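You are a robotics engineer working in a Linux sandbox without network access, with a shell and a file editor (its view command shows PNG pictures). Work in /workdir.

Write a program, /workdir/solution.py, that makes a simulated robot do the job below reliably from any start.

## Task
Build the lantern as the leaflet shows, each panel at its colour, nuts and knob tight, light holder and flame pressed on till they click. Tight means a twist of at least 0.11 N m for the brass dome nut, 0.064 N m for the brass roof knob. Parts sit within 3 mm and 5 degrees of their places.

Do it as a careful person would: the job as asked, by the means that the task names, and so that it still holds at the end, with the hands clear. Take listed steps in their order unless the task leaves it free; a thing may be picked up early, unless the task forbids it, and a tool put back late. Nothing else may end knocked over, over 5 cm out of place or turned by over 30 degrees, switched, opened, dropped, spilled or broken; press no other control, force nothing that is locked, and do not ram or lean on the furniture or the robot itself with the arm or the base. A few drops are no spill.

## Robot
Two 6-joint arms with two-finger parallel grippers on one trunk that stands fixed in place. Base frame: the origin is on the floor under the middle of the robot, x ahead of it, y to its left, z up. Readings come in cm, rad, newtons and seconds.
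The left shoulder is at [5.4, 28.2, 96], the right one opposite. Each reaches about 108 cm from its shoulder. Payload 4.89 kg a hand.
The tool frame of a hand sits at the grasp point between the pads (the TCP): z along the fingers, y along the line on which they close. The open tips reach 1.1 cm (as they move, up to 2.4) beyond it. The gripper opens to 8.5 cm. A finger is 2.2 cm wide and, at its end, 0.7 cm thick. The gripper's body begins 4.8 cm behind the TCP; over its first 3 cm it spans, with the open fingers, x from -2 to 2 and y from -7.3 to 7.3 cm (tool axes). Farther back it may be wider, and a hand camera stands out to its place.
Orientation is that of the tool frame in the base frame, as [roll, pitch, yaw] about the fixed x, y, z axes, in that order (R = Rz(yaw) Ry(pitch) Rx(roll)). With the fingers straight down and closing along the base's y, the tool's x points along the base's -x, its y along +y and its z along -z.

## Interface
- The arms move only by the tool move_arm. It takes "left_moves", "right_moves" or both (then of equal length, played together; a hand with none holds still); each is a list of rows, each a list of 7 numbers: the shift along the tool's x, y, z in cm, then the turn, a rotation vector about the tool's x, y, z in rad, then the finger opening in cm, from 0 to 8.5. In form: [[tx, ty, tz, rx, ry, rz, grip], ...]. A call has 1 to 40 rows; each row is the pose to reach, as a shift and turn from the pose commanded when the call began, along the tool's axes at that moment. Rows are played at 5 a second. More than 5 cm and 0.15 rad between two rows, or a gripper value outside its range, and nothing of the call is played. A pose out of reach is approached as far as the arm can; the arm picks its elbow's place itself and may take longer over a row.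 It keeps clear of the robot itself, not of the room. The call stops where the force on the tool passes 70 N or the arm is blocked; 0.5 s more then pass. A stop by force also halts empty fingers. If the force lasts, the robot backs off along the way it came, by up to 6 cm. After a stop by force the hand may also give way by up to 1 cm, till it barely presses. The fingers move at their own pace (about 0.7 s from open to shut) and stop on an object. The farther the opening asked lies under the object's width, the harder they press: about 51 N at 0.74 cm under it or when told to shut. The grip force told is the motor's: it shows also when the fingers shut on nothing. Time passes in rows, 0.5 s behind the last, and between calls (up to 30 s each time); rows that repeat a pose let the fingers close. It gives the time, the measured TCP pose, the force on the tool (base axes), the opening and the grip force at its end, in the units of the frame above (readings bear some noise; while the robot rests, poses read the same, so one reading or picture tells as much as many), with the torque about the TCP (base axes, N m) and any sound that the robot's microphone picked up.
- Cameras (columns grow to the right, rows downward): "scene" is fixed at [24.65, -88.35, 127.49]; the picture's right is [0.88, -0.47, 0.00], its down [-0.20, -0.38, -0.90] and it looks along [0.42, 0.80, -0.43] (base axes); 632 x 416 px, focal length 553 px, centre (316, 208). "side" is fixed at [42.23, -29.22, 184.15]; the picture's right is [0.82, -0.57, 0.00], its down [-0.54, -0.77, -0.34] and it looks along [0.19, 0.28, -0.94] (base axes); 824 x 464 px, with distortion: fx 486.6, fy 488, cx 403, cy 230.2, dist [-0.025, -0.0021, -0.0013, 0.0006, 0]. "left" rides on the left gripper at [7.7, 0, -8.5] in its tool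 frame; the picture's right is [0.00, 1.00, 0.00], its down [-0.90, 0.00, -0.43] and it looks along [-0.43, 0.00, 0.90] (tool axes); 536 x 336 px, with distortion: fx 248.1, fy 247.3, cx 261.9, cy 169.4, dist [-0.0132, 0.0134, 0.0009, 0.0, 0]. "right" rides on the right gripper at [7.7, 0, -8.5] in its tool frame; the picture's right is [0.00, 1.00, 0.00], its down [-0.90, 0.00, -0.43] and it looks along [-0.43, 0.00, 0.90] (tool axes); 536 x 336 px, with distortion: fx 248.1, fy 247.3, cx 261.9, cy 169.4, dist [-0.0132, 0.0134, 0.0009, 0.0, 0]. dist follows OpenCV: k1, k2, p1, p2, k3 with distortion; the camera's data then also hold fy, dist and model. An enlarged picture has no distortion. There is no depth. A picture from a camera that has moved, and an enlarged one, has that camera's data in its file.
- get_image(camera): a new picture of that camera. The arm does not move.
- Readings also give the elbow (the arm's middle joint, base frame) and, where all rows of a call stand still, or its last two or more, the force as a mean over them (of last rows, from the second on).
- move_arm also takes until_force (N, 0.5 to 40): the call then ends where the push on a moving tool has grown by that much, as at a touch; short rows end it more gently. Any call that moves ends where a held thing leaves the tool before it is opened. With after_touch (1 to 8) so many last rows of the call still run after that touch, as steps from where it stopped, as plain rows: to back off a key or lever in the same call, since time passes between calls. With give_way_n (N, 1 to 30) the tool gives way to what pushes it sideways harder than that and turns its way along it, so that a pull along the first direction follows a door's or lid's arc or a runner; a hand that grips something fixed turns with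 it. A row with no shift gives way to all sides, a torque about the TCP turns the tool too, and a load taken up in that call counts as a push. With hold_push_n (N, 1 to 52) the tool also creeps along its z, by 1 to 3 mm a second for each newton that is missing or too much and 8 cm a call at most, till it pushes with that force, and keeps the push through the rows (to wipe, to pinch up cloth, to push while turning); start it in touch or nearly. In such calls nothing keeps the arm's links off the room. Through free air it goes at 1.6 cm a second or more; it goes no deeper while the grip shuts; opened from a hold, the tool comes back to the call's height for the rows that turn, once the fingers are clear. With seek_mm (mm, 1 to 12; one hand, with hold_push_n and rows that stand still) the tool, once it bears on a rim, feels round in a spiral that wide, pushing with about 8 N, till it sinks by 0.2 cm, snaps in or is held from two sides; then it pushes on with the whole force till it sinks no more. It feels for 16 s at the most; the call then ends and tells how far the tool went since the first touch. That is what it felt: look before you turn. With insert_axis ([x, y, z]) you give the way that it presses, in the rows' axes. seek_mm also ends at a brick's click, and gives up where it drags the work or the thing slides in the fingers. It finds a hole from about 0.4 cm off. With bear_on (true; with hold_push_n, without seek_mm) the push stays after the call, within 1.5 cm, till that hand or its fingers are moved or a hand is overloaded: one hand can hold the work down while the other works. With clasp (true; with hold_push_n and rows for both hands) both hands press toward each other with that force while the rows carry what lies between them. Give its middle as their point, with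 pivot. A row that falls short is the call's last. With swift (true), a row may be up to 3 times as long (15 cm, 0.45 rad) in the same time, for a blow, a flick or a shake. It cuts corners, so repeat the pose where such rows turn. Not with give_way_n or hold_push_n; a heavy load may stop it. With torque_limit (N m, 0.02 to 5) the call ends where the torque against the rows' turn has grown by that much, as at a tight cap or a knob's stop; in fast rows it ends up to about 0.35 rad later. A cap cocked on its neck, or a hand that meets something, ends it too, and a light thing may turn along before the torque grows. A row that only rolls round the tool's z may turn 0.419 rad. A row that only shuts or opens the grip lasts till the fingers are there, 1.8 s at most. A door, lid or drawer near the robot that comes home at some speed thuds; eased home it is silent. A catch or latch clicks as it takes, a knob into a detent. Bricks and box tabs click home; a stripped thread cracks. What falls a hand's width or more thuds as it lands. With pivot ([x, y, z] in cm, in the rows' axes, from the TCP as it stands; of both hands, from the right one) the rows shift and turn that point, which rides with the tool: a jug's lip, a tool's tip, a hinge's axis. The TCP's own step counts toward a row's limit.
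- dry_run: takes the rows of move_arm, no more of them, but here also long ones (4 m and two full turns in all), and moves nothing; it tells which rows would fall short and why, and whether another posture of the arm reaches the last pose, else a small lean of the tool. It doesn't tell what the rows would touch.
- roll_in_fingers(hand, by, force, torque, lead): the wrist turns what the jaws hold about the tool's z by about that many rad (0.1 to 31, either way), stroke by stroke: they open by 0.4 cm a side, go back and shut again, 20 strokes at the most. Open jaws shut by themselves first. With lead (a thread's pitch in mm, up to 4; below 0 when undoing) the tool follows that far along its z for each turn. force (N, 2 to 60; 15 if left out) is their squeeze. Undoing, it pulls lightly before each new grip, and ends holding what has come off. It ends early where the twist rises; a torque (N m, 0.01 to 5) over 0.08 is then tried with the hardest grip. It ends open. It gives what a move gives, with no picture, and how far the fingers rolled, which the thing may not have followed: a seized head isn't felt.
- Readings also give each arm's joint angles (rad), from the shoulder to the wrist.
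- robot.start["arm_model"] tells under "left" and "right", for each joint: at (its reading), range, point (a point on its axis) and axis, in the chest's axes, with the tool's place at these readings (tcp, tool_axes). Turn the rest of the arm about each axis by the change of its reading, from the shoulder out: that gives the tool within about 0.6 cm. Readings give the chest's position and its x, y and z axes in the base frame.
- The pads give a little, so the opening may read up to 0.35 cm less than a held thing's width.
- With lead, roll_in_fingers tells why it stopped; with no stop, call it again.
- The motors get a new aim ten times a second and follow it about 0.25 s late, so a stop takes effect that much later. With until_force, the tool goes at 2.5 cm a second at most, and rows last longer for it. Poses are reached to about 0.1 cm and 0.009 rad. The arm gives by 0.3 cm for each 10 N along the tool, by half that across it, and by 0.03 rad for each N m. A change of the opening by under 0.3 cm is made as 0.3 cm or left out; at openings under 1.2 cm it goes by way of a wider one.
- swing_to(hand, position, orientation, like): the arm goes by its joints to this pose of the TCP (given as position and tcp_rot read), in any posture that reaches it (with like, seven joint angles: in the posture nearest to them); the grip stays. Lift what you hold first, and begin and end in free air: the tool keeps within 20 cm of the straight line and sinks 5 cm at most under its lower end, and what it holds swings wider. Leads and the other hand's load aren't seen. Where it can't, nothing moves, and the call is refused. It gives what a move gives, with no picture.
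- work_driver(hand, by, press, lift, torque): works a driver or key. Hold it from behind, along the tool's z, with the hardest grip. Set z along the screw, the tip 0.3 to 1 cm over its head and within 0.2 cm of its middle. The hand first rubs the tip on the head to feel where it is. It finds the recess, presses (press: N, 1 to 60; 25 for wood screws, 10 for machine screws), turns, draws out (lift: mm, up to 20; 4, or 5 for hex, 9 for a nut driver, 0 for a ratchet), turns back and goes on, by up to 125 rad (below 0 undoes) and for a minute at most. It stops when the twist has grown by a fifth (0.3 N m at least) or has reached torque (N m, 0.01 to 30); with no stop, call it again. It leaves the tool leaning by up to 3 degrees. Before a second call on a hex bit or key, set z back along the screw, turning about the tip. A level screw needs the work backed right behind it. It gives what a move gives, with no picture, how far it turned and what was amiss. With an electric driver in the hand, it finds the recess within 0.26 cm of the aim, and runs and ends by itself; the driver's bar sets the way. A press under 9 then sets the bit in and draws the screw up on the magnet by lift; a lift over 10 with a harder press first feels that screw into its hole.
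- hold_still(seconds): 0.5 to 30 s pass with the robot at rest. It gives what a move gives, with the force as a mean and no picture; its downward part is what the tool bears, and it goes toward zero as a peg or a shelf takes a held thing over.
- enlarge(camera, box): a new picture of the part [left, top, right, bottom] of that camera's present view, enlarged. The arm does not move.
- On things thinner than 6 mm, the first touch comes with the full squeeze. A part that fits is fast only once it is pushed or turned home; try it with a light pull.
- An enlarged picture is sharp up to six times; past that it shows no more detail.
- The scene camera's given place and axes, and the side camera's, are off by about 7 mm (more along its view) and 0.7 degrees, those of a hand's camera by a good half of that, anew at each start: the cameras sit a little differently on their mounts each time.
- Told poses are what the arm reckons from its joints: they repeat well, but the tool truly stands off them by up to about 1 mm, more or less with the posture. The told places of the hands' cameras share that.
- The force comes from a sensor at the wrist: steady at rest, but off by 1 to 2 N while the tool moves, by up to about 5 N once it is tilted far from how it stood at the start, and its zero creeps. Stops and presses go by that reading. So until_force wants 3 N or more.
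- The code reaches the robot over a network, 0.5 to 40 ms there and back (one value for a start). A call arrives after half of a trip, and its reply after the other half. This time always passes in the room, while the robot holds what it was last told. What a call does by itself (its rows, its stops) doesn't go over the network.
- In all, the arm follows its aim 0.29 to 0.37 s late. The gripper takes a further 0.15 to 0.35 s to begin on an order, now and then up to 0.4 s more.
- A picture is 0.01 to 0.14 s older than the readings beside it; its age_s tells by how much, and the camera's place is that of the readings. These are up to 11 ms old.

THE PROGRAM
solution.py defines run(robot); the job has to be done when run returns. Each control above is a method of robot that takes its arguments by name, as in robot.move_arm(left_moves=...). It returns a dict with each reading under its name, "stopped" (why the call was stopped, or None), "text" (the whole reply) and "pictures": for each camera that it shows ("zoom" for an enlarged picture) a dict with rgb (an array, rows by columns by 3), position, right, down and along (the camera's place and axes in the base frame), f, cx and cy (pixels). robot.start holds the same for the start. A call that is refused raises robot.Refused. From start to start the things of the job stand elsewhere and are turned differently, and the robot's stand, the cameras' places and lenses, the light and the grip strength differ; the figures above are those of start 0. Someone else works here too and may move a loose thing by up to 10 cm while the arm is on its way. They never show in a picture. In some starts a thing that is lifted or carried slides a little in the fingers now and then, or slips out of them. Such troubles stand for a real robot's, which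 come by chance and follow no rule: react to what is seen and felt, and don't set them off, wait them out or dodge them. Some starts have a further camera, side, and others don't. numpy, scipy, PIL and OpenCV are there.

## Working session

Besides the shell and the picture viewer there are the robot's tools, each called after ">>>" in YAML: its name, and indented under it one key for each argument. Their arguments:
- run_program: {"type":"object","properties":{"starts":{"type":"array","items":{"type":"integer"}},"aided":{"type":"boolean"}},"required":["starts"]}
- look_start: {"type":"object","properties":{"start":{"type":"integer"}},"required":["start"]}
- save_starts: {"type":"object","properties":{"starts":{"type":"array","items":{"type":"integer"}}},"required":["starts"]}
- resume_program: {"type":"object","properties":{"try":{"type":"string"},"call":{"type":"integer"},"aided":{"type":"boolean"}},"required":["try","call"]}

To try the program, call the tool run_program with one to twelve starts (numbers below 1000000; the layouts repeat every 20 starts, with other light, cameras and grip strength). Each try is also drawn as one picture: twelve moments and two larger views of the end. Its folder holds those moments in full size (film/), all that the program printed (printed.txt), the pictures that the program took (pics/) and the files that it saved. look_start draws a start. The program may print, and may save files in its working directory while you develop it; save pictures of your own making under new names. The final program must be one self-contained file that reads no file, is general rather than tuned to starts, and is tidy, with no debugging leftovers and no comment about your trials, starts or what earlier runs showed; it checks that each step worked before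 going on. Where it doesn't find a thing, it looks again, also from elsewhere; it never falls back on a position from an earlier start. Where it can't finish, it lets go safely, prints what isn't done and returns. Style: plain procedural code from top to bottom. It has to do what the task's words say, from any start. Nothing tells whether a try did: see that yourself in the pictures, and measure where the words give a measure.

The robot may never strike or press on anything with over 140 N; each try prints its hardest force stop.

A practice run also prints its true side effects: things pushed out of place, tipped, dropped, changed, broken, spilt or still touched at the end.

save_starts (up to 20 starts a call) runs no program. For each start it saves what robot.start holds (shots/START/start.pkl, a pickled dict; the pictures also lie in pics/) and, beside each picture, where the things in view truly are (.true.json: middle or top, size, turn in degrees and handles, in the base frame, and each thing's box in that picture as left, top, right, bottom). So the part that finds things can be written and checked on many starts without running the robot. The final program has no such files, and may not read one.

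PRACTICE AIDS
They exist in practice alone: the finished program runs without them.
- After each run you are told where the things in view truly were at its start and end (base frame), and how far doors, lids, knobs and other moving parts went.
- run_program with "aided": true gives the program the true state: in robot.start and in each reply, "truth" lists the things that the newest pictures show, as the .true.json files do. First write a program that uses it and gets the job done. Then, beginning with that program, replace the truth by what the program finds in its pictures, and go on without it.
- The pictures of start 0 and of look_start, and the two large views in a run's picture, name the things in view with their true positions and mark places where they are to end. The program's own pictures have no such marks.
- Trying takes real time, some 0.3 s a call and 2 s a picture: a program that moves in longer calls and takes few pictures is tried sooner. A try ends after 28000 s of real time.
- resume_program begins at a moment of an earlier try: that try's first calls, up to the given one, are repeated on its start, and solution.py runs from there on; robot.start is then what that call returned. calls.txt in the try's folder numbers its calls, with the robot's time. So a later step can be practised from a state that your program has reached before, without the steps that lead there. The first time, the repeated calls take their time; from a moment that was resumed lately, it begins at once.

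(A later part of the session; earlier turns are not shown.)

>>> run_program:
  starts: [35,36,37,38,39,40,42,43,44,45,46,47]
  aided: true

```text
start 35: the program ran to its end; ended at 2780 s after 1465 calls; force stops 0; side effects: none; picture: runs/021_start35/film.png
truly, at the start (base frame, cm): lantern base middle [75.0, -6.4, 81.9], turned -86.0 degrees; grooved corner post middle [64.3, 24.8, 80.6], turned -91.0 degrees; yellow sun panel middle [76.6, 34.7, 80.5], turned -91.0 degrees; grooved corner post middle [64.2, 17.8, 80.6], turned -1.0 degrees; green leaf panel middle [63.0, 34.8, 80.5], turned -91.0 degrees; grooved corner post middle [73.3, 24.7, 80.6], turned 89.0 degrees; blue wave panel middle [83.4, 34.6, 80.5], turned -91.0 degrees; grooved corner post middle [73.2, 17.7, 80.6], turned -91.0 degrees; pink heart panel middle [69.8, 34.8, 80.5], turned -91.0 degrees; battery tea light middle [69.6, -30.9, 76.1], turned -121.0 degrees; lantern top frame middle [82.5, -26.3, 76.1], turned -94.0 degrees; lantern roof middle [81.6, -40.8, 77.0], turned -94.0 degrees; brass dome nut middle [66.4, -20.3, 75.5], turned -36.0 degrees; brass dome nut middle [64.1, -25.2, 75.5], turned -94.0 degrees; brass dome nut middle [62.4, -28.9, 75.5], turned 13.0 degrees; brass dome nut middle [61.3, -36.3, 75.5], turned -39.0 degrees
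truly, at the end (base frame, cm): lantern base middle [75.4, -6.2, 81.9], turned -88.0 degrees; grooved corner post middle [80.5, -11.0, 81.8], turned 92.0 degrees; yellow sun panel middle [70.5, -6.5, 81.7], turned -88.0 degrees; grooved corner post middle [70.6, -11.4, 81.8], turned 0.0 degrees; green leaf panel middle [68.2, 25.4, 75.5], turned 178.0 degrees; grooved corner post middle [80.2, -1.1, 81.8], turned -178.0 degrees; blue wave panel middle [73.6, 5.8, 74.1], turned -87.0 degrees; grooved corner post middle [70.2, -1.4, 81.8], turned -87.0 degrees; pink heart panel middle [75.2, -1.3, 81.7], turned -178.0 degrees; battery tea light middle [75.3, -6.2, 77.9], turned -122.0 degrees; lantern top frame middle [82.6, -26.4, 76.1], turned -94.0 degrees; lantern roof middle [81.6, -40.8, 77.0], turned -94.0 degrees; brass dome nut middle [66.4, -20.3, 75.5], turned -36.0 degrees; brass dome nut middle [64.1, -25.2, 75.5], turned -94.0 degrees; brass dome nut middle [62.4, -28.9, 75.5], turned 13.0 degrees; brass dome nut middle [61.3, -36.3, 75.5], turned -39.0 degrees
GAVE UP blue step time
GAVE UP green step time
calls 1465 cpu 317 real 4162

start 36: the program ran to its end; ended at 1382 s after 683 calls; force stops 0; side effects: none; picture: runs/021_start36/film.png
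truly, at the start (base frame, cm): lantern base middle [81.9, -11.3, 81.9], turned -92.0 degrees; grooved corner post middle [69.3, 20.9, 80.6], turned -93.0 degrees; yellow sun panel middle [82.1, 30.2, 80.5], turned -93.0 degrees; grooved corner post middle [69.0, 13.9, 80.6], turned -3.0 degrees; green leaf panel middle [68.5, 30.9, 80.5], turned -93.0 degrees; grooved corner post middle [78.3, 20.4, 80.6], turned 87.0 degrees; blue wave panel middle [88.9, 29.8, 80.5], turned -93.0 degrees; grooved corner post middle [77.9, 13.4, 80.6], turned -93.0 degrees; pink heart panel middle [75.3, 30.6, 80.5], turned -93.0 degrees; battery tea light middle [74.4, -35.7, 76.1], turned -88.0 degrees; lantern top frame middle [86.0, -31.2, 76.1], turned -88.0 degrees; lantern roof middle [86.6, -45.7, 77.0], turned -88.0 degrees; brass dome nut middle [67.3, -26.9, 75.5], turned -88.0 degrees; brass dome nut middle [67.5, -31.9, 75.5], turned -88.0 degrees; brass dome nut middle [67.7, -36.9, 75.5], turned -88.0 degrees; brass dome nut middle [72.0, -41.7, 75.5], turned -18.0 degrees
truly, at the end (base frame, cm): lantern base middle [81.9, -11.3, 81.9], turned -92.0 degrees; grooved corner post middle [69.3, 20.9, 80.6], turned -93.0 degrees; yellow sun panel middle [82.1, 30.2, 80.5], turned -93.0 degrees; grooved corner post middle [68.9, 13.9, 80.6], turned -3.0 degrees; green leaf panel middle [68.5, 30.9, 80.5], turned -93.0 degrees; grooved corner post middle [73.6, 2.6, 80.0], turned 180.0 degrees; blue wave panel middle [88.9, 29.8, 80.5], turned -93.0 degrees; grooved corner post middle [77.9, 13.4, 80.6], turned -93.0 degrees; pink heart panel middle [75.3, 30.6, 80.5], turned -93.0 degrees; battery tea light middle [74.4, -35.7, 76.1], turned -88.0 degrees; lantern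 top frame middle [86.0, -31.2, 76.1], turned -88.0 degrees; lantern roof middle [86.6, -45.7, 77.0], turned -88.0 degrees; brass dome nut middle [67.3, -26.9, 75.5], turned -88.0 degrees; brass dome nut middle [67.5, -31.9, 75.5], turned -88.0 degrees; brass dome nut middle [67.7, -36.9, 75.5], turned -88.0 degrees; brass dome nut middle [72.0, -41.7, 75.5], turned -18.0 degrees
GAVE UP holder the holder is not to be found
GAVE UP post0 step time
calls 683 cpu 515 real 2679

start 37: the program ran to its end; ended at 2283 s after 1152 calls; force stops 0; side effects: none; picture: runs/021_start37/film.png
truly, at the start (base frame, cm): lantern base middle [79.9, -21.5, 81.9], turned -93.0 degrees; grooved corner post middle [71.0, 8.8, 80.6], turned -88.0 degrees; yellow sun panel middle [82.9, 19.3, 80.5], turned -88.0 degrees; grooved corner post middle [71.3, 1.8, 80.6], turned 2.0 degrees; green leaf panel middle [69.3, 18.7, 80.5], turned -88.0 degrees; grooved corner post middle [80.0, 9.1, 80.6], turned 92.0 degrees; blue wave panel middle [89.7, 19.5, 80.5], turned -88.0 degrees; grooved corner post middle [80.3, 2.1, 80.6], turned -88.0 degrees; pink heart panel middle [76.1, 19.0, 80.5], turned -88.0 degrees; battery tea light middle [74.1, -47.9, 76.1], turned 179.0 degrees; lantern top frame middle [86.4, -43.1, 76.1], turned -91.0 degrees; lantern roof middle [82.4, -57.6, 77.0], turned -28.0 degrees; brass dome nut middle [66.1, -35.2, 75.5], turned 163.0 degrees; brass dome nut middle [66.3, -42.4, 75.5], turned 180.0 degrees; brass dome nut middle [66.6, -47.3, 75.5], turned 127.0 degrees; brass dome nut middle [70.2, -52.9, 75.5], turned 68.0 degrees
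truly, at the end (base frame, cm): lantern base middle [80.2, -21.9, 81.9], turned -91.0 degrees; grooved corner post middle [85.2, -27.0, 81.8], turned 89.0 degrees; yellow sun panel middle [75.2, -21.9, 81.7], turned -91.0 degrees; grooved corner post middle [75.1, -26.9, 81.8], turned -2.0 degrees; green leaf panel middle [80.2, -27.0, 81.7], turned -1.0 degrees; grooved corner post middle [85.3, -17.1, 81.8], turned 179.0 degrees; blue wave panel middle [72.2, -6.6, 75.0], turned -77.0 degrees; grooved corner post middle [75.3, -16.9, 81.8], turned -92.0 degrees; pink heart panel middle [80.4, -17.0, 81.7], turned -1.0 degrees; battery tea light middle [80.3, -22.0, 77.9], turned -166.0 degrees; lantern top frame middle [86.5, -43.0, 76.1], turned -91.0 degrees; lantern roof middle [82.5, -57.5, 77.0], turned -28.0 degrees; brass dome nut middle [66.2, -35.2, 75.5], turned 163.0 degrees; brass dome nut middle [66.4, -42.4, 75.5], turned -180.0 degrees; brass dome nut middle [66.7, -47.3, 75.5], turned 127.0 degrees; brass dome nut middle [70.3, -52.8, 75.5], turned 68.0 degrees
GAVE UP blue step time
calls 1152 cpu 245 real 3723

start 38: the program ran to its end; ended at 3317 s after 1729 calls; force stops 0; side effects: ln panel heart on the floor; picture: runs/021_start38/film.png
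truly, at the start (base frame, cm): lantern base middle [75.6, -20.4, 81.9], turned -89.0 degrees; grooved corner post middle [62.9, 9.9, 80.6], turned -90.0 degrees; yellow sun panel middle [75.2, 19.9, 80.5], turned -90.0 degrees; grooved corner post middle [62.9, 2.9, 80.6], turned 0.0 degrees; green leaf panel middle [61.6, 19.9, 80.5], turned -90.0 degrees; grooved corner post middle [71.9, 9.9, 80.6], turned 90.0 degrees; blue wave panel middle [82.0, 19.9, 80.5], turned -90.0 degrees; grooved corner post middle [71.9, 2.9, 80.6], turned -90.0 degrees; pink heart panel middle [68.4, 19.9, 80.5], turned -90.0 degrees; battery tea light middle [69.3, -49.0, 76.1], turned 114.0 degrees; lantern top frame middle [81.6, -43.5, 76.1], turned -90.0 degrees; lantern roof middle [81.6, -58.0, 77.0], turned -90.0 degrees; brass dome nut middle [62.6, -36.9, 75.5], turned 24.0 degrees; brass dome nut middle [60.5, -44.3, 75.5], turned 18.0 degrees; brass dome nut middle [61.0, -50.1, 75.5], turned -141.0 degrees; brass dome nut middle [63.1, -53.5, 75.5], turned -90.0 degrees
truly, at the end (base frame, cm): lantern base middle [75.5, -20.5, 81.9], turned -88.0 degrees; grooved corner post middle [80.6, -25.3, 81.8], turned 90.0 degrees; yellow sun panel middle [70.5, -20.6, 81.7], turned -89.0 degrees; grooved corner post middle [70.6, -25.6, 81.8], turned 90.0 degrees; green leaf panel middle [75.7, -25.5, 81.7], turned -177.0 degrees; grooved corner post middle [80.3, -15.4, 81.8], turned -177.0 degrees; blue wave panel middle [80.5, -20.4, 81.7], turned 92.0 degrees; grooved corner post middle [70.4, -15.6, 81.8], turned -86.0 degrees; pink heart panel middle [89.6, 58.9, 0.1], turned -121.0 degrees; battery tea light middle [75.4, -20.5, 77.8], turned -27.0 degrees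; lantern top frame middle [81.6, -43.5, 76.1], turned -90.0 degrees; lantern roof middle [81.6, -58.0, 77.0], turned -90.0 degrees; brass dome nut middle [62.6, -36.9, 75.5], turned 24.0 degrees; brass dome nut middle [60.5, -44.3, 75.5], turned 18.0 degrees; brass dome nut middle [61.0, -50.1, 75.5], turned -141.0 degrees; brass dome nut middle [63.1, -53.5, 75.5], turned -90.0 degrees
GAVE UP flame step time
GAVE UP pink step time
calls 1729 cpu 453 real 4892

start 39: the program ran to its end; ended at 1392 s after 705 calls; force stops 0; side effects: none; picture: runs/021_start39/film.png
truly, at the start (base frame, cm): lantern base middle [86.4, -13.0, 81.9], turned -93.0 degrees; grooved corner post middle [74.3, 19.6, 80.6], turned -87.0 degrees; yellow sun panel middle [86.0, 30.2, 80.5], turned -87.0 degrees; grooved corner post middle [74.6, 12.6, 80.6], turned 3.0 degrees; green leaf panel middle [72.4, 29.5, 80.5], turned -87.0 degrees; grooved corner post middle [83.2, 20.0, 80.6], turned 93.0 degrees; blue wave panel middle [92.8, 30.5, 80.5], turned -87.0 degrees; grooved corner post middle [83.6, 13.0, 80.6], turned -87.0 degrees; pink heart panel middle [79.2, 29.8, 80.5], turned -87.0 degrees; battery tea light middle [78.6, -36.1, 76.1], turned 1.0 degrees; lantern top frame middle [91.6, -33.5, 76.1], turned -90.0 degrees; lantern roof middle [91.6, -48.0, 77.0], turned -90.0 degrees; brass dome nut middle [68.1, -24.6, 74.9], turned 110.0 degrees; brass dome nut middle [73.2, -31.9, 75.5], turned 73.0 degrees; brass dome nut middle [71.7, -39.9, 75.5], turned -112.0 degrees; brass dome nut middle [75.2, -46.0, 75.5], turned -173.0 degrees
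truly, at the end (base frame, cm): lantern base middle [86.4, -13.0, 81.9], turned -93.0 degrees; grooved corner post middle [74.3, 19.6, 80.6], turned -87.0 degrees; yellow sun panel middle [86.0, 30.2, 80.5], turned -87.0 degrees; grooved corner post middle [74.6, 12.6, 80.6], turned 3.0 degrees; green leaf panel middle [72.4, 29.5, 80.5], turned -87.0 degrees; grooved corner post middle [82.6, 1.2, 80.0], turned 0.0 degrees; blue wave panel middle [92.8, 30.5, 80.5], turned -87.0 degrees; grooved corner post middle [83.6, 13.0, 80.6], turned -87.0 degrees; pink heart panel middle [79.2, 29.8, 80.5], turned -87.0 degrees; battery tea light middle [78.6, -36.1, 76.1], turned 1.0 degrees; lantern top frame middle [91.6, -33.5, 76.1], turned -90.0 degrees; lantern roof middle [91.6, -48.0, 77.0], turned -90.0 degrees; brass dome nut middle [68.1, -24.6, 74.9], turned 110.0 degrees; brass dome nut middle [73.2, -31.9, 75.5], turned 73.0 degrees; brass dome nut middle [71.7, -39.9, 75.5], turned -112.0 degrees; brass dome nut middle [75.2, -46.0, 75.5], turned -173.0 degrees
GAVE UP holder step time
GAVE UP post0 step time
calls 705 cpu 443 real 2513

start 40: the program ran to its end; ended at 1176 s after 676 calls; force stops 7, the hardest at 496 N; side effects: ln post3 is still touched; picture: runs/021_start40/film.png
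truly, at the start (base frame, cm): lantern base middle [74.2, -12.1, 81.9], turned -93.0 degrees; grooved corner post middle [64.6, 19.3, 80.6], turned -84.0 degrees; yellow sun panel middle [75.8, 30.4, 80.5], turned -84.0 degrees; grooved corner post middle [65.2, 12.3, 80.6], turned 6.0 degrees; green leaf panel middle [62.2, 29.1, 80.5], turned -84.0 degrees; grooved corner post middle [73.5, 20.2, 80.6], turned 96.0 degrees; blue wave panel middle [82.5, 31.1, 80.5], turned -84.0 degrees; grooved corner post middle [74.2, 13.2, 80.6], turned -84.0 degrees; pink heart panel middle [69.0, 29.8, 80.5], turned -84.0 degrees; battery tea light middle [69.5, -37.4, 76.1], turned -92.0 degrees; lantern top frame middle [81.4, -33.7, 76.1], turned -92.0 degrees; lantern roof middle [81.0, -48.2, 77.0], turned -91.0 degrees; brass dome nut middle [61.2, -21.5, 74.9], turned -169.0 degrees; brass dome nut middle [62.9, -33.2, 75.5], turned -92.0 degrees; brass dome nut middle [62.8, -38.2, 75.5], turned -92.0 degrees; brass dome nut middle [67.7, -43.1, 75.5], turned -150.0 degrees
truly, at the end (base frame, cm): lantern base middle [74.2, -14.1, 81.9], turned -84.0 degrees; grooved corner post middle [79.7, -18.6, 81.8], turned 96.0 degrees; yellow sun panel middle [75.8, 30.4, 80.5], turned -84.0 degrees; grooved corner post middle [68.8, -9.7, 81.8], turned -88.0 degrees; green leaf panel middle [62.2, 29.1, 80.5], turned -84.0 degrees; grooved corner post middle [82.3, 1.9, 80.0], turned -125.0 degrees; blue wave panel middle [82.5, 31.1, 80.5], turned -84.0 degrees; grooved corner post middle [78.7, -8.6, 81.8], turned -176.0 degrees; pink heart panel middle [69.0, 29.8, 80.5], turned -84.0 degrees; battery tea light middle [74.2, -14.2, 77.9], turned -41.0 degrees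; lantern top frame middle [81.4, -33.7, 76.1], turned -92.0 degrees; lantern roof middle [81.0, -48.2, 77.0], turned -91.0 degrees; brass dome nut middle [61.2, -21.5, 74.9], turned -169.0 degrees; brass dome nut middle [62.9, -33.2, 75.5], turned -92.0 degrees; brass dome nut middle [62.8, -38.2, 75.5], turned -92.0 degrees; brass dome nut middle [67.7, -43.1, 75.5], turned -150.0 degrees
GAVE UP post3 the right hand did not get where it was sent
FAILED , in job
    persist(stand_clear)
    ~~~~~~~^^^^^^^^^^^^^
  File "solution.py", line 1800, in persist
    raise Trouble(troubles[-1])
<run_path>.Trouble: the right hand did not get where it was sent

calls 676 cpu 147 real 2043

start 42: the program ran to its end; ended at 2508 s after 1415 calls; force stops 0; side effects: none; picture: runs/021_start42/film.png
truly, at the start (base frame, cm): lantern base middle [76.2, -16.1, 81.9], turned -88.0 degrees; grooved corner post middle [64.5, 15.2, 80.6], turned -96.0 degrees; yellow sun panel middle [77.6, 23.9, 80.5], turned -96.0 degrees; grooved corner post middle [63.8, 8.2, 80.6], turned -6.0 degrees; green leaf panel middle [64.1, 25.3, 80.5], turned -96.0 degrees; grooved corner post middle [73.4, 14.3, 80.6], turned 84.0 degrees; blue wave panel middle [84.4, 23.3, 80.5], turned -96.0 degrees; grooved corner post middle [72.8, 7.3, 80.6], turned -96.0 degrees; pink heart panel middle [70.9, 24.6, 80.5], turned -96.0 degrees; battery tea light middle [69.2, -41.2, 76.1], turned -86.0 degrees; lantern top frame middle [80.7, -36.3, 76.1], turned -86.0 degrees; lantern roof middle [84.1, -50.9, 77.0], turned -111.0 degrees; brass dome nut middle [61.8, -32.7, 75.5], turned -86.0 degrees; brass dome nut middle [59.8, -39.3, 75.5], turned 94.0 degrees; brass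 dome nut middle [64.4, -40.9, 75.5], turned -114.0 degrees; brass dome nut middle [67.5, -45.9, 75.5], turned 99.0 degrees
truly, at the end (base frame, cm): lantern base middle [75.9, -16.0, 81.9], turned -87.0 degrees; grooved corner post middle [81.2, -20.7, 81.8], turned 93.0 degrees; yellow sun panel middle [71.0, -16.3, 81.7], turned -87.0 degrees; grooved corner post middle [71.2, -21.2, 81.8], turned 1.0 degrees; green leaf panel middle [76.3, -21.0, 81.7], turned 3.0 degrees; grooved corner post middle [80.7, -10.8, 81.8], turned -178.0 degrees; blue wave panel middle [77.6, -66.7, 74.1], turned -90.0 degrees; grooved corner post middle [70.7, -11.3, 81.8], turned -84.0 degrees; pink heart panel middle [75.7, -11.0, 81.7], turned -178.0 degrees; battery tea light middle [78.2, -33.1, 78.1], turned -101.0 degrees; lantern top frame middle [80.7, -36.3, 76.1], turned -86.0 degrees; lantern roof middle [84.1, -50.9, 77.0], turned -111.0 degrees; brass dome nut middle [61.8, -32.7, 75.5], turned -86.0 degrees; brass dome nut middle [59.8, -39.3, 75.5], turned 94.0 degrees; brass dome nut middle [64.4, -40.9, 75.5], turned -114.0 degrees; brass dome nut middle [67.5, -45.9, 75.5], turned 99.0 degrees
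GAVE UP light step time
GAVE UP blue step time
calls 1415 cpu 212 real 3965

start 43: the program ran to its end; ended at 2091 s after 1232 calls; force stops 0; side effects: none; picture: runs/021_start43/film.png
truly, at the start (base frame, cm): lantern base middle [70.8, -22.2, 81.9], turned -75.0 degrees; grooved corner post middle [60.7, 8.6, 80.6], turned -94.0 degrees; yellow sun panel middle [73.7, 17.6, 80.5], turned -94.0 degrees; grooved corner post middle [60.2, 1.6, 80.6], turned -4.0 degrees; green leaf panel middle [60.1, 18.7, 80.5], turned -94.0 degrees; grooved corner post middle [69.7, 7.9, 80.6], turned 86.0 degrees; blue wave panel middle [80.5, 17.1, 80.5], turned -94.0 degrees; grooved corner post middle [69.2, 0.9, 80.6], turned -94.0 degrees; pink heart panel middle [66.9, 18.2, 80.5], turned -94.0 degrees; battery tea light middle [64.6, -47.0, 76.1], turned -88.0 degrees; lantern top frame middle [76.3, -42.5, 76.1], turned -88.0 degrees; lantern roof middle [76.8, -57.0, 77.0], turned -88.0 degrees; brass dome nut middle [58.9, -39.2, 75.5], turned 133.0 degrees; brass dome nut middle [57.8, -43.2, 75.5], turned -88.0 degrees; brass dome nut middle [58.0, -48.2, 75.5], turned -88.0 degrees; brass dome nut middle [58.2, -53.2, 75.5], turned -88.0 degrees
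truly, at the end (base frame, cm): lantern base middle [71.0, -22.2, 81.9], turned -74.0 degrees; grooved corner post middle [77.1, -25.6, 81.8], turned 106.0 degrees; yellow sun panel middle [66.0, -23.6, 81.7], turned -74.0 degrees; grooved corner post middle [67.5, -28.4, 81.8], turned 16.0 degrees; green leaf panel middle [72.3, -27.0, 81.7], turned -164.0 degrees; grooved corner post middle [74.3, -16.0, 81.8], turned -165.0 degrees; blue wave panel middle [75.7, -20.9, 81.7], turned -74.0 degrees; grooved corner post middle [64.7, -18.8, 81.8], turned -74.0 degrees; pink heart panel middle [69.5, -17.4, 81.7], turned -164.0 degrees; battery tea light middle [70.9, -22.3, 77.9], turned -74.0 degrees; lantern top frame middle [76.3, -42.5, 76.1], turned -88.0 degrees; lantern roof middle [76.8, -57.0, 77.0], turned -88.0 degrees; brass dome nut middle [58.9, -39.2, 75.5], turned 133.0 degrees; brass dome nut middle [57.8, -43.2, 75.5], turned -88.0 degrees; brass dome nut middle [58.0, -48.2, 75.5], turned -88.0 degrees; brass dome nut middle [58.2, -53.2, 75.5], turned -88.0 degrees
calls 1232 cpu 134 real 3658

start 44: the program ran to its end; ended at 2626 s after 1453 calls; force stops 0; side effects: none; picture: runs/021_start44/film.png
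truly, at the start (base frame, cm): lantern base middle [71.9, -16.5, 81.9], turned -93.0 degrees; grooved corner post middle [61.5, 13.6, 80.6], turned -89.0 degrees; yellow sun panel middle [73.5, 23.8, 80.5], turned -89.0 degrees; grooved corner post middle [61.6, 6.6, 80.6], turned 1.0 degrees; green leaf panel middle [59.9, 23.5, 80.5], turned -89.0 degrees; grooved corner post middle [70.5, 13.8, 80.6], turned 91.0 degrees; blue wave panel middle [80.3, 24.0, 80.5], turned -89.0 degrees; grooved corner post middle [70.6, 6.8, 80.6], turned -89.0 degrees; pink heart panel middle [66.7, 23.7, 80.5], turned -89.0 degrees; battery tea light middle [64.8, -40.8, 76.1], turned -86.0 degrees; lantern top frame middle [76.3, -35.9, 76.1], turned -86.0 degrees; lantern roof middle [77.3, -50.4, 77.0], turned -86.0 degrees; brass dome nut middle [59.0, -30.0, 75.5], turned 20.0 degrees; brass dome nut middle [58.2, -39.8, 75.5], turned 27.0 degrees; brass dome nut middle [57.9, -44.4, 75.5], turned -173.0 degrees; brass dome nut middle [61.4, -49.4, 75.5], turned -40.0 degrees
truly, at the end (base frame, cm): lantern base middle [71.9, -16.6, 81.9], turned -93.0 degrees; grooved corner post middle [67.2, -11.4, 81.8], turned -89.0 degrees; yellow sun panel middle [69.2, -5.2, 75.4], turned -101.0 degrees; grooved corner post middle [66.6, -21.3, 81.8], turned -3.0 degrees; green leaf panel middle [71.5, -21.5, 81.7], turned 177.0 degrees; grooved corner post middle [77.1, -11.9, 81.8], turned 178.0 degrees; blue wave panel middle [76.9, -16.9, 81.7], turned -93.0 degrees; grooved corner post middle [76.7, -21.9, 81.8], turned 87.0 degrees; pink heart panel middle [72.2, -11.6, 81.7], turned 177.0 degrees; battery tea light middle [71.8, -16.6, 77.9], turned -77.0 degrees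; lantern top frame middle [76.3, -35.9, 76.1], turned -86.0 degrees; lantern roof middle [77.3, -50.4, 77.0], turned -86.0 degrees; brass dome nut middle [59.0, -30.0, 75.5], turned 20.0 degrees; brass dome nut middle [58.2, -39.8, 75.5], turned 27.0 degrees; brass dome nut middle [57.9, -44.4, 75.5], turned -173.0 degrees; brass dome nut middle [61.4, -49.4, 75.5], turned -40.0 degrees
GAVE UP yellow step time
calls 1453 cpu 298 real 4415

start 45: the program ran to its end; ended at 2835 s after 1403 calls; force stops 0; side effects: none; picture: runs/021_start45/film.png
truly, at the start (base frame, cm): lantern base middle [75.3, -20.9, 81.9], turned -86.0 degrees; grooved corner post middle [63.4, 7.5, 80.6], turned -89.0 degrees; yellow sun panel middle [75.4, 17.8, 80.5], turned -89.0 degrees; grooved corner post middle [63.5, 0.5, 80.6], turned 1.0 degrees; green leaf panel middle [61.8, 17.5, 80.5], turned -89.0 degrees; grooved corner post middle [72.4, 7.7, 80.6], turned 91.0 degrees; blue wave panel middle [82.2, 17.9, 80.5], turned -89.0 degrees; grooved corner post middle [72.5, 0.7, 80.6], turned -89.0 degrees; pink heart panel middle [68.6, 17.6, 80.5], turned -89.0 degrees; battery tea light middle [71.3, -44.9, 76.1], turned -91.0 degrees; lantern top frame middle [83.1, -41.1, 76.1], turned -91.0 degrees; lantern roof middle [87.5, -53.8, 77.0], turned 87.0 degrees; brass dome nut middle [63.6, -37.0, 75.5], turned -173.0 degrees; brass dome nut middle [64.6, -40.8, 75.5], turned -91.0 degrees; brass dome nut middle [66.5, -49.9, 75.5], turned 58.0 degrees; brass dome nut middle [61.8, -52.0, 75.5], turned 13.0 degrees
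truly, at the end (base frame, cm): lantern base middle [75.2, -20.9, 81.9], turned -86.0 degrees; grooved corner post middle [80.6, -25.5, 81.8], turned 91.0 degrees; yellow sun panel middle [70.3, -21.3, 81.7], turned -86.0 degrees; grooved corner post middle [70.7, -26.3, 81.8], turned 3.0 degrees; green leaf panel middle [67.4, -73.2, 74.1], turned -180.0 degrees; grooved corner post middle [79.8, -15.6, 81.8], turned -180.0 degrees; blue wave panel middle [91.5, -12.8, 74.1], turned 6.0 degrees; grooved corner post middle [69.9, -16.4, 81.8], turned -84.0 degrees; pink heart panel middle [89.5, -17.2, 74.4], turned -68.0 degrees; battery tea light middle [75.2, -21.0, 77.9], turned -116.0 degrees; lantern top frame middle [83.1, -41.1, 76.1], turned -91.0 degrees; lantern roof middle [87.5, -53.8, 77.0], turned 87.0 degrees; brass dome nut middle [63.6, -37.0, 75.5], turned -173.0 degrees; brass dome nut middle [64.6, -40.8, 75.5], turned -91.0 degrees; brass dome nut middle [66.5, -49.9, 75.5], turned 58.0 degrees; brass dome nut middle [61.8, -52.0, 75.5], turned 13.0 degrees
GAVE UP blue step time
GAVE UP pink step time
GAVE UP green step time
calls 1403 cpu 530 real 4474

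start 46: the program ran to its end; ended at 1056 s after 614 calls; force stops 0; side effects: none; picture: runs/021_start46/film.png
truly, at the start (base frame, cm): lantern base middle [81.0, -12.6, 81.9], turned -90.0 degrees; grooved corner post middle [68.8, 18.6, 80.6], turned -90.0 degrees; yellow sun panel middle [81.1, 28.6, 80.5], turned -90.0 degrees; grooved corner post middle [68.8, 11.6, 80.6], turned 0.0 degrees; green leaf panel middle [67.5, 28.6, 80.5], turned -90.0 degrees; grooved corner post middle [77.8, 18.6, 80.6], turned 90.0 degrees; blue wave panel middle [87.9, 28.5, 80.5], turned -90.0 degrees; grooved corner post middle [77.8, 11.6, 80.6], turned -90.0 degrees; pink heart panel middle [74.3, 28.6, 80.5], turned -90.0 degrees; battery tea light middle [74.8, -37.5, 76.1], turned -90.0 degrees; lantern top frame middle [89.5, -30.2, 76.0], turned 86.0 degrees; lantern roof middle [88.8, -45.1, 77.0], turned -13.0 degrees; brass dome nut middle [68.1, -28.5, 75.5], turned -90.0 degrees; brass dome nut middle [65.9, -32.8, 75.5], turned -134.0 degrees; brass dome nut middle [68.1, -38.5, 75.5], turned -90.0 degrees; brass dome nut middle [68.1, -43.5, 75.5], turned -90.0 degrees
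truly, at the end (base frame, cm): lantern base middle [79.4, -12.7, 81.9], turned -90.0 degrees; grooved corner post middle [68.8, 18.6, 80.6], turned -90.0 degrees; yellow sun panel middle [81.1, 28.6, 80.5], turned -90.0 degrees; grooved corner post middle [68.8, 11.6, 80.6], turned 0.0 degrees; green leaf panel middle [67.5, 28.6, 80.5], turned -90.0 degrees; grooved corner post middle [75.0, -32.5, 80.6], turned 180.0 degrees; blue wave panel middle [87.9, 28.5, 80.5], turned -90.0 degrees; grooved corner post middle [84.4, -7.8, 82.3], turned 151.0 degrees; pink heart panel middle [74.3, 28.6, 80.5], turned -90.0 degrees; battery tea light middle [79.4, -12.8, 77.9], turned -46.0 degrees; lantern top frame middle [89.5, -30.2, 76.0], turned 86.0 degrees; lantern roof middle [88.8, -45.1, 77.0], turned -13.0 degrees; brass dome nut middle [68.1, -28.5, 75.5], turned -90.0 degrees; brass dome nut middle [65.9, -32.8, 75.5], turned -134.0 degrees; brass dome nut middle [68.1, -38.5, 75.5], turned -90.0 degrees; brass dome nut middle [68.1, -43.5, 75.5], turned -90.0 degrees
GAVE UP post0 step time
calls 614 cpu 154 real 2245

start 47: the program ran to its end; ended at 3801 s after 2058 calls; force stops 0; side effects: ln panel leaf is still touched; picture: runs/021_start47/film.png
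truly, at the start (base frame, cm): lantern base middle [79.8, -15.6, 81.9], turned -86.0 degrees; grooved corner post middle [71.4, 14.8, 80.6], turned -92.0 degrees; yellow sun panel middle [83.9, 24.5, 80.5], turned -92.0 degrees; grooved corner post middle [71.2, 7.8, 80.6], turned -2.0 degrees; green leaf panel middle [70.3, 24.8, 80.5], turned -92.0 degrees; grooved corner post middle [80.4, 14.5, 80.6], turned 88.0 degrees; blue wave panel middle [90.7, 24.3, 80.5], turned -92.0 degrees; grooved corner post middle [80.2, 7.5, 80.6], turned -92.0 degrees; pink heart panel middle [77.1, 24.6, 80.5], turned -92.0 degrees; battery tea light middle [74.0, -44.1, 76.1], turned 117.0 degrees; lantern top frame middle [87.2, -36.8, 76.1], turned -96.0 degrees; lantern roof middle [85.7, -51.2, 77.0], turned -96.0 degrees; brass dome nut middle [71.1, -30.0, 75.5], turned -149.0 degrees; brass dome nut middle [68.8, -34.9, 75.5], turned -96.0 degrees; brass dome nut middle [68.3, -39.8, 75.5], turned -96.0 degrees; brass dome nut middle [65.9, -46.1, 75.5], turned 141.0 degrees
truly, at the end (base frame, cm): lantern base middle [81.5, -18.5, 81.9], turned -75.0 degrees; grooved corner post middle [87.5, -22.0, 81.8], turned 104.0 degrees; yellow sun panel middle [78.3, -6.9, 74.4], turned -81.0 degrees; grooved corner post middle [77.9, -24.6, 81.8], turned 105.0 degrees; green leaf panel middle [75.3, -3.3, 91.6], turned -111.0 degrees; grooved corner post middle [85.0, -12.4, 81.8], turned -162.0 degrees; blue wave panel middle [74.3, -7.4, 74.1], turned -60.0 degrees; grooved corner post middle [75.4, -15.0, 81.8], turned -75.0 degrees; pink heart panel middle [73.7, -44.0, 74.7], turned 0.0 degrees; battery tea light middle [81.4, -18.5, 77.9], turned 144.0 degrees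; lantern top frame middle [87.2, -37.2, 76.1], turned -96.0 degrees; lantern roof middle [85.8, -51.6, 77.0], turned -96.0 degrees; brass dome nut middle [71.0, -30.4, 75.5], turned -149.0 degrees; brass dome nut middle [68.8, -35.3, 75.5], turned -96.0 degrees; brass dome nut middle [68.3, -40.3, 75.5], turned -96.0 degrees; brass dome nut middle [65.9, -46.6, 75.5], turned 142.0 degrees
GAVE UP blue step time
GAVE UP yellow step time
GAVE UP pink step time
TIME UP
calls 2058 cpu 540 real 5664
```

```bash
cd /workdir && python3 lg.py 021 | cut -c1-170 | head -220
```

```text
021_start35 last: 1465 2779.6 CHECKPOINT green
      55 110.9 !! INJECTED drop of holder at [ 71.09 -21.61 80.06]
      55 110.9 !! take the holder slipped out of the fingers
      220 385.5 !! INJECTED drop of flame at [ 75.95 -13.7 95.36]
      220 385.5 !! hover the flame slipped out of the fingers
      246 425.4 !! take something is in the way of the fingers at the flame
      631 1085.5 !! INJECTED drop of blue at [ 77.94 5.8 102.93]
      631 1085.5 !! hover the blue slipped out of the fingers
      673 1179.5 !! take the blue lies where no hand can take it
      715 1273.5 !! take the blue lies where no hand can take it
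      757 1368.4 !! take the blue lies where no hand can take it
      799 1462.0 !! take the blue lies where no hand can take it
      843 1557.7 !! take the blue lies where no hand can take it
      887 1653.5 !! take the blue lies where no hand can take it
      896 1672.2 GAVE UP blue step time
      929 1732.3 !! INJECTED drop of yellow at [76.81 34.79 87.11]
      929 1732.3 !! take the yellow slipped out of the fingers
     1036 1935.5 !! INJECTED drop of pink at [ 76.49 6.02 103.03]
     1036 1935.5 !! hover the pink slipped out of the fingers
     1172 2195.1 !! INJECTED drop of green at [63.45 35.49 89.97]
     1172 2195.1 !! hover the green slipped out of the fingers
     1219 2291.8 !! check_hold the green slipped out of the fingers
     1266 2385.5 !! check_hold the green slipped out of the fingers
     1315 2482.7 !! take the fingers did not close on the green
     1358 2571.5 !! check_hold the green slipped out of the fingers
     1401 2660.6 !! take the fingers did not close on the green
     1445 2748.2 !! check_hold the green slipped out of the fingers
     1465 2779.6 GAVE UP green step time
021_start36 last:  407 702.3 CHECKPOINT holder
      54 108.0 !! hover the holder slipped out of the fingers
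      230 402.4 !! locate the holder is not to be found
      406 699.1 !! locate the holder is not to be found
      406 699.1 GAVE UP holder the holder is not to be found
      435 748.9 !! INJECTED drop of post at [ 77.9 18.98 102.84]
      435 748.9 !! set_down the post slipped out of the fingers
      555 1046.2 !! put_post the post does not come to sit right in the hand
      664 1319.7 !! put_post the post does not come to sit right in the hand
      681 1377.6 GAVE UP post0 step time
021_start37 last: 1149 2277.4 CHECKPOINT green
      107 195.4 !! take the light is no longer where it was seen
      179 306.0 !! take the fingers did not close on the flame
      211 358.2 !! take the fingers did not close on the flame
      522 928.7 !! INJECTED drop of blue at [75.9 0.58 99.72]
      522 928.7 !! hand_over the blue slipped out of the fingers
      556 1008.1 !! take the fingers did not close on the blue
      594 1091.1 !! take the fingers did not close on the blue
      627 1167.4 !! take the blue lies where no hand can take it
      663 1250.4 !! take the fingers did not close on the blue
      695 1325.6 !! take the blue lies where no hand can take it
      734 1416.3 !! take the fingers did not close on the blue
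      768 1496.1 !! take the blue lies where no hand can take it
      787 1528.8 GAVE UP blue step time
      824 1600.1 !! INJECTED drop of yellow at [82.2 -0.39 89.63]
      824 1600.1 !! hover the yellow slipped out of the fingers
      951 1866.5 !! INJECTED drop of pink at [ 76.7 7.25 103.39]
      951 1866.5 !! hover the pink slipped out of the fingers
     1087 2155.5 !! INJECTED drop of green at [68.28 16.88 87.65]
     1087 2155.5 !! take the green slipped out of the fingers
021_start38 last: 1726 3311.5 CHECKPOINT green
      64 126.8 !! INJECTED drop of holder at [ 75.67 -20.48 79.88]
      64 126.8 !! hover the holder slipped out of the fingers
      128 230.7 !! INJECTED drop of light at [ 75.51 -20.53 93.45]
      128 230.7 !! bring the light slipped out of the fingers
      182 317.9 !! set_down the flame slipped out of the fingers
      357 583.0 !! enter the flame does not go in
      394 644.3 !! put_flame the flame does not click home
      431 704.3 !! set_down the flame slipped out of the fingers
      559 903.0 GAVE UP flame step time
      732 1224.3 !! INJECTED drop of post at [62.92 2.93 87.25]
      732 1224.3 !! take the post slipped out of the fingers
      762 1297.2 !! hover the post slipped out of the fingers
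      877 1547.2 !! INJECTED drop of blue at [78.91 4.13 89.61]
      877 1547.2 !! hover the blue slipped out of the fingers
      925 1647.0 !! check_hold the blue slipped out of the fingers
      970 1739.1 !! take the blue lies where no hand can take it
     1015 1832.1 !! take the blue lies where no hand can take it
     1145 2089.1 !! INJECTED drop of yellow at [75.62 11.24 89.76]
     1145 2089.1 !! hover the yellow slipped out of the fingers
     1190 2181.4 !! take the yellow lies where no hand can take it
     1342 2471.7 !! INJECTED drop of pink at [ 67.58 24.28 103.4 ]
     1342 2471.7 !! hover the pink slipped out of the fingers
     1417 2613.5 !! take something is in the way of the fingers at the pink
     1461 2704.7 !! take the pink is no longer where it was seen
     1523 2864.1 !! take the pink is no longer where it was seen
     1585 3026.7 !! take the pink is no longer where it was seen
     1604 3059.9 GAVE UP pink step time
     1641 3132.6 !! INJECTED drop of green at [74.98 0.79 89.92]
     1641 3132.6 !! hover the green slipped out of the fingers
021_start39 last:  418 722.4 CHECKPOINT holder
      59 118.1 !! INJECTED drop of holder at [ 88.37 -30.06 90.71]
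      59 118.1 !! hover the holder slipped out of the fingers
      260 457.7 !! locate the holder is not to be found
      417 719.6 GAVE UP holder step time
      476 819.6 !! INJECTED drop of post at [81.47 3.96 86.21]
      476 819.6 !! take the post slipped out of the fingers
      589 1105.4 !! put_post the post does not come to sit right in the hand
      693 1374.4 GAVE UP post0 step time
021_start40 last:  570 1021.0 CHECKPOINT post2
      54 110.2 !! INJECTED drop of holder at [ 69.6 -29.52 80.09]
      54 110.2 !! take the holder slipped out of the fingers
      140 241.8 !! INJECTED drop of light at [ 69.43 -37.52 80.54]
      140 241.8 !! take the light slipped out of the fingers
      388 646.8 !! INJECTED drop of post at [75.62 4.11 92.04]
      388 646.8 !! set_down the post slipped out of the fingers
      472 825.8 !! INJECTED drop of post at [66.33 16.99 98.66]
      472 825.8 !! hover the post slipped out of the fingers
      636 1139.8 !! locate the right hand was stopped on its way: stopped in row 3 (right hand): the force on the tool passed its limit at 222 N (the readi
      637 1142.0 !! back_off the right hand was stopped on its way: stopped in row 1 (right hand): the force on the tool passed its limit at 496 N (the rea
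      638 1143.3 !! back_off the right hand was stopped on its way: stopped in row 5 (right hand): the force on the tool passed its limit at 348 N (the rea
      639 1143.8 !! back_off the right hand was stopped on its way: stopped in row 1 (right hand): the force on the tool passed its limit at 469 N (the rea
      640 1144.4 !! back_off the right hand was stopped on its way: stopped in row 1 (right hand): the force on the tool passed its limit at 452 N (the rea
      641 1145.5 !! back_off the right hand was stopped on its way: stopped in row 2 (right hand): the force on the tool passed its limit at 213 N (the rea
      642 1146.8 !! back_off the right hand was stopped on its way: stopped in row 2 (right hand): the force on the tool passed its limit at 87 N (the read
      644 1149.1 !! back_off the right hand did not get where it was sent
      646 1150.8 !! back_off the right hand did not get where it was sent
      648 1152.5 !! back_off the right hand did not get where it was sent
      650 1154.2 !! back_off the right hand did not get where it was sent
      652 1155.9 !! back_off the right hand did not get where it was sent
      652 1155.9 GAVE UP post3 the right hand did not get where it was sent
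      656 1159.2 !! back_off the right hand did not get where it was sent
      658 1160.9 !! back_off the right hand did not get where it was sent
      660 1162.6 !! back_off the right hand did not get where it was sent
      662 1164.3 !! back_off the right hand did not get where it was sent
      664 1166.0 !! back_off the right hand did not get where it was sent
      666 1167.7 !! back_off the right hand did not get where it was sent
      668 1169.3 !! back_off the right hand did not get where it was sent
      670 1171.0 !! back_off the right hand did not get where it was sent
      672 1172.7 !! back_off the right hand did not get where it was sent
      674 1174.4 !! back_off the right hand did not get where it was sent
      676 1176.4 !! back_off the right hand did not get where it was sent
021_start42 last: 1412 2502.4 CHECKPOINT green
      108 198.1 !! INJECTED drop of light at [ 78.19 -33.09 87.2 ]
      108 198.1 !! hover the light slipped out of the fingers
      445 814.8 GAVE UP light step time
      523 959.4 !! INJECTED drop of post at [64.48 15.16 86.21]
      523 959.4 !! take the post slipped out of the fingers
      715 1309.9 !! INJECTED drop of blue at [ 79.13 -5.71 102.76]
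      715 1309.9 !! hover the blue slipped out of the fingers
      780 1423.0 !! seat the blue does not go down to its place
      813 1466.4 !! seat the blue does not go down to its place
      874 1575.9 !! seat the blue does not go down to its place
      903 1615.4 !! seat the blue does not go down to its place
      936 1659.2 !! seat the blue does not go down to its place
     1002 1775.6 !! seat the blue does not go down to its place
     1032 1816.4 !! seat the blue does not go down to its place
     1059 1853.6 !! seat the blue does not go down to its place
     1080 1890.9 !! hand_over the blue panel has slid in the fingers
     1083 1895.0 GAVE UP blue step time
     1132 1983.9 !! INJECTED drop of yellow at [77.49 23.27 86.84]
     1132 1983.9 !! take the yellow slipped out of the fingers
     1295 2271.9 !! INJECTED drop of pink at [ 76.16 -10.96 92.92]
     1295 2271.9 !! seat the pink slipped out of the fingers
     1351 2372.5 !! INJECTED drop of green at [62.29 24.99 86.39]
     1351 2372.5 !! take the green slipped out of the fingers
021_start43 last: 1229 2085.8 CHECKPOINT green
      102 185.7 !! take the light is no longer where it was seen
      182 306.8 !! INJECTED drop of flame at [ 59.44 -61.45 82.38]
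      182 306.8 !! set_down the flame slipped out of the fingers
      315 533.9 !! INJECTED drop of post at [ 74.28 -16.14 92.42]
      315 533.9 !! seat the post slipped out of the fingers
      500 868.2 !! INJECTED drop of blue at [78.09 10.73 89.92]
      500 868.2 !! hover the blue slipped out of the fingers
      560 979.0 !! seat the blue does not go down to its place
      677 1136.5 !! enter the blue does not go in
      782 1330.8 !! INJECTED drop of yellow at [73.09 17.56 87.55]
      782 1330.8 !! take the yellow slipped out of the fingers
      898 1544.0 !! INJECTED drop of pink at [66.08 18.04 87.42]
      898 1544.0 !! take the pink slipped out of the fingers
     1011 1749.4 !! INJECTED drop of green at [57.69 18.41 86.59]
     1011 1749.4 !! take the green slipped out of the fingers
     1178 2006.3 !! enter the green does not go in
021_start44 last: 1451 2622.2 CHECKPOINT green
      154 269.5 !! INJECTED drop of flame at [ 70.57 -36.15 97.84]
      154 269.5 !! free_place the flame slipped out of the fingers
      279 479.9 !! INJECTED drop of post at [ 74.93 -3.41 102.91]
      279 479.9 !! hover the post slipped out of the fingers
      360 648.7 !! hover the post slipped out of the fingers
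      440 815.3 !! INJECTED drop of post at [71.12 0.66 99.03]
      440 815.3 !! set_down the post slipped out of the fingers
      607 1149.6 !! INJECTED drop of blue at [ 76.82 -17.88 102.62]
      607 1149.6 !! hover the blue slipped out of the fingers
      626 1185.9 !! put_panel the blue panel does not sit at its place
      753 1450.0 !! INJECTED drop of yellow at [ 71.35 -5.86 103.03]
      753 1450.0 !! hover the yellow slipped out of the fingers
      924 1707.3 !! enter the yellow does not go in
     1050 1875.6 !! enter the yellow does not go in
     1111 1984.7 !! seat the yellow does not go down to its place
     1140 2024.4 !! seat the yellow does not go down to its place
     1148 2036.7 GAVE UP yellow step time
     1209 2145.2 !! INJECTED drop of pink at [ 72.18 -11.55 96.86]
     1209 2145.2 !! seat the pink slipped out of the fingers
     1267 2246.0 !! INJECTED drop of green at [59.73 23.55 87.79]
     1267 2246.0 !! take the green slipped out of the fingers
     1311 2330.8 !! hover the green slipped out of the fingers
     1356 2422.2 !! take the fingers did not close on the green
021_start45 last: 1403 2835.3 CHECKPOINT green
      107 190.6 !! INJECTED drop of light at [ 71.21 -44.93 79.97]
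      107 190.6 !! take the light slipped out of the fingers
      469 801.8 !! INJECTED drop of blue at [ 80.19 -21.54 99.54]
      469 801.8 !! enter the blue slipped out of the fingers
      488 838.6 !! put_panel the blue panel does not sit at its place
      616 1228.3 !! take the fingers did not close on the blue
      677 1378.8 GAVE UP blue step time
      781 1572.6 !! INJECTED drop of pink at [77.2 -4.06 92.23]
      781 1572.6 !! hover the pink slipped out of the fingers
      823 1659.3 !! take the pink lies where no hand can take it
      866 1745.1 !! take the pink lies where no hand can take it
      926 1913.3 !! take the pink lies where no hand can take it
     1006 2155.6 GAVE UP pink step time
     1044 2228.9 !! INJECTED drop of green at [77.18 -3.97 94.35]
     1044 2228.9 !! hover the green slipped out of the fingers
     1219 2545.7 !! enter the green does not go in
     1349 2725.7 !! enter the green does not go in
     1390 2810.2 GAVE UP green step time
021_start46 last:  219 385.1 CHECKPOINT flame
      275 492.4 !! INJECTED drop of post at [ 84.29 -7.74 102.63]
      275 492.4 !! hover the post slipped out of the fingers
      330 608.0 !! seat the post does not go down to its place
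      363 652.0 !! seat the post does not go down to its place
      420 759.0 !! seat the post does not go down to its place
```

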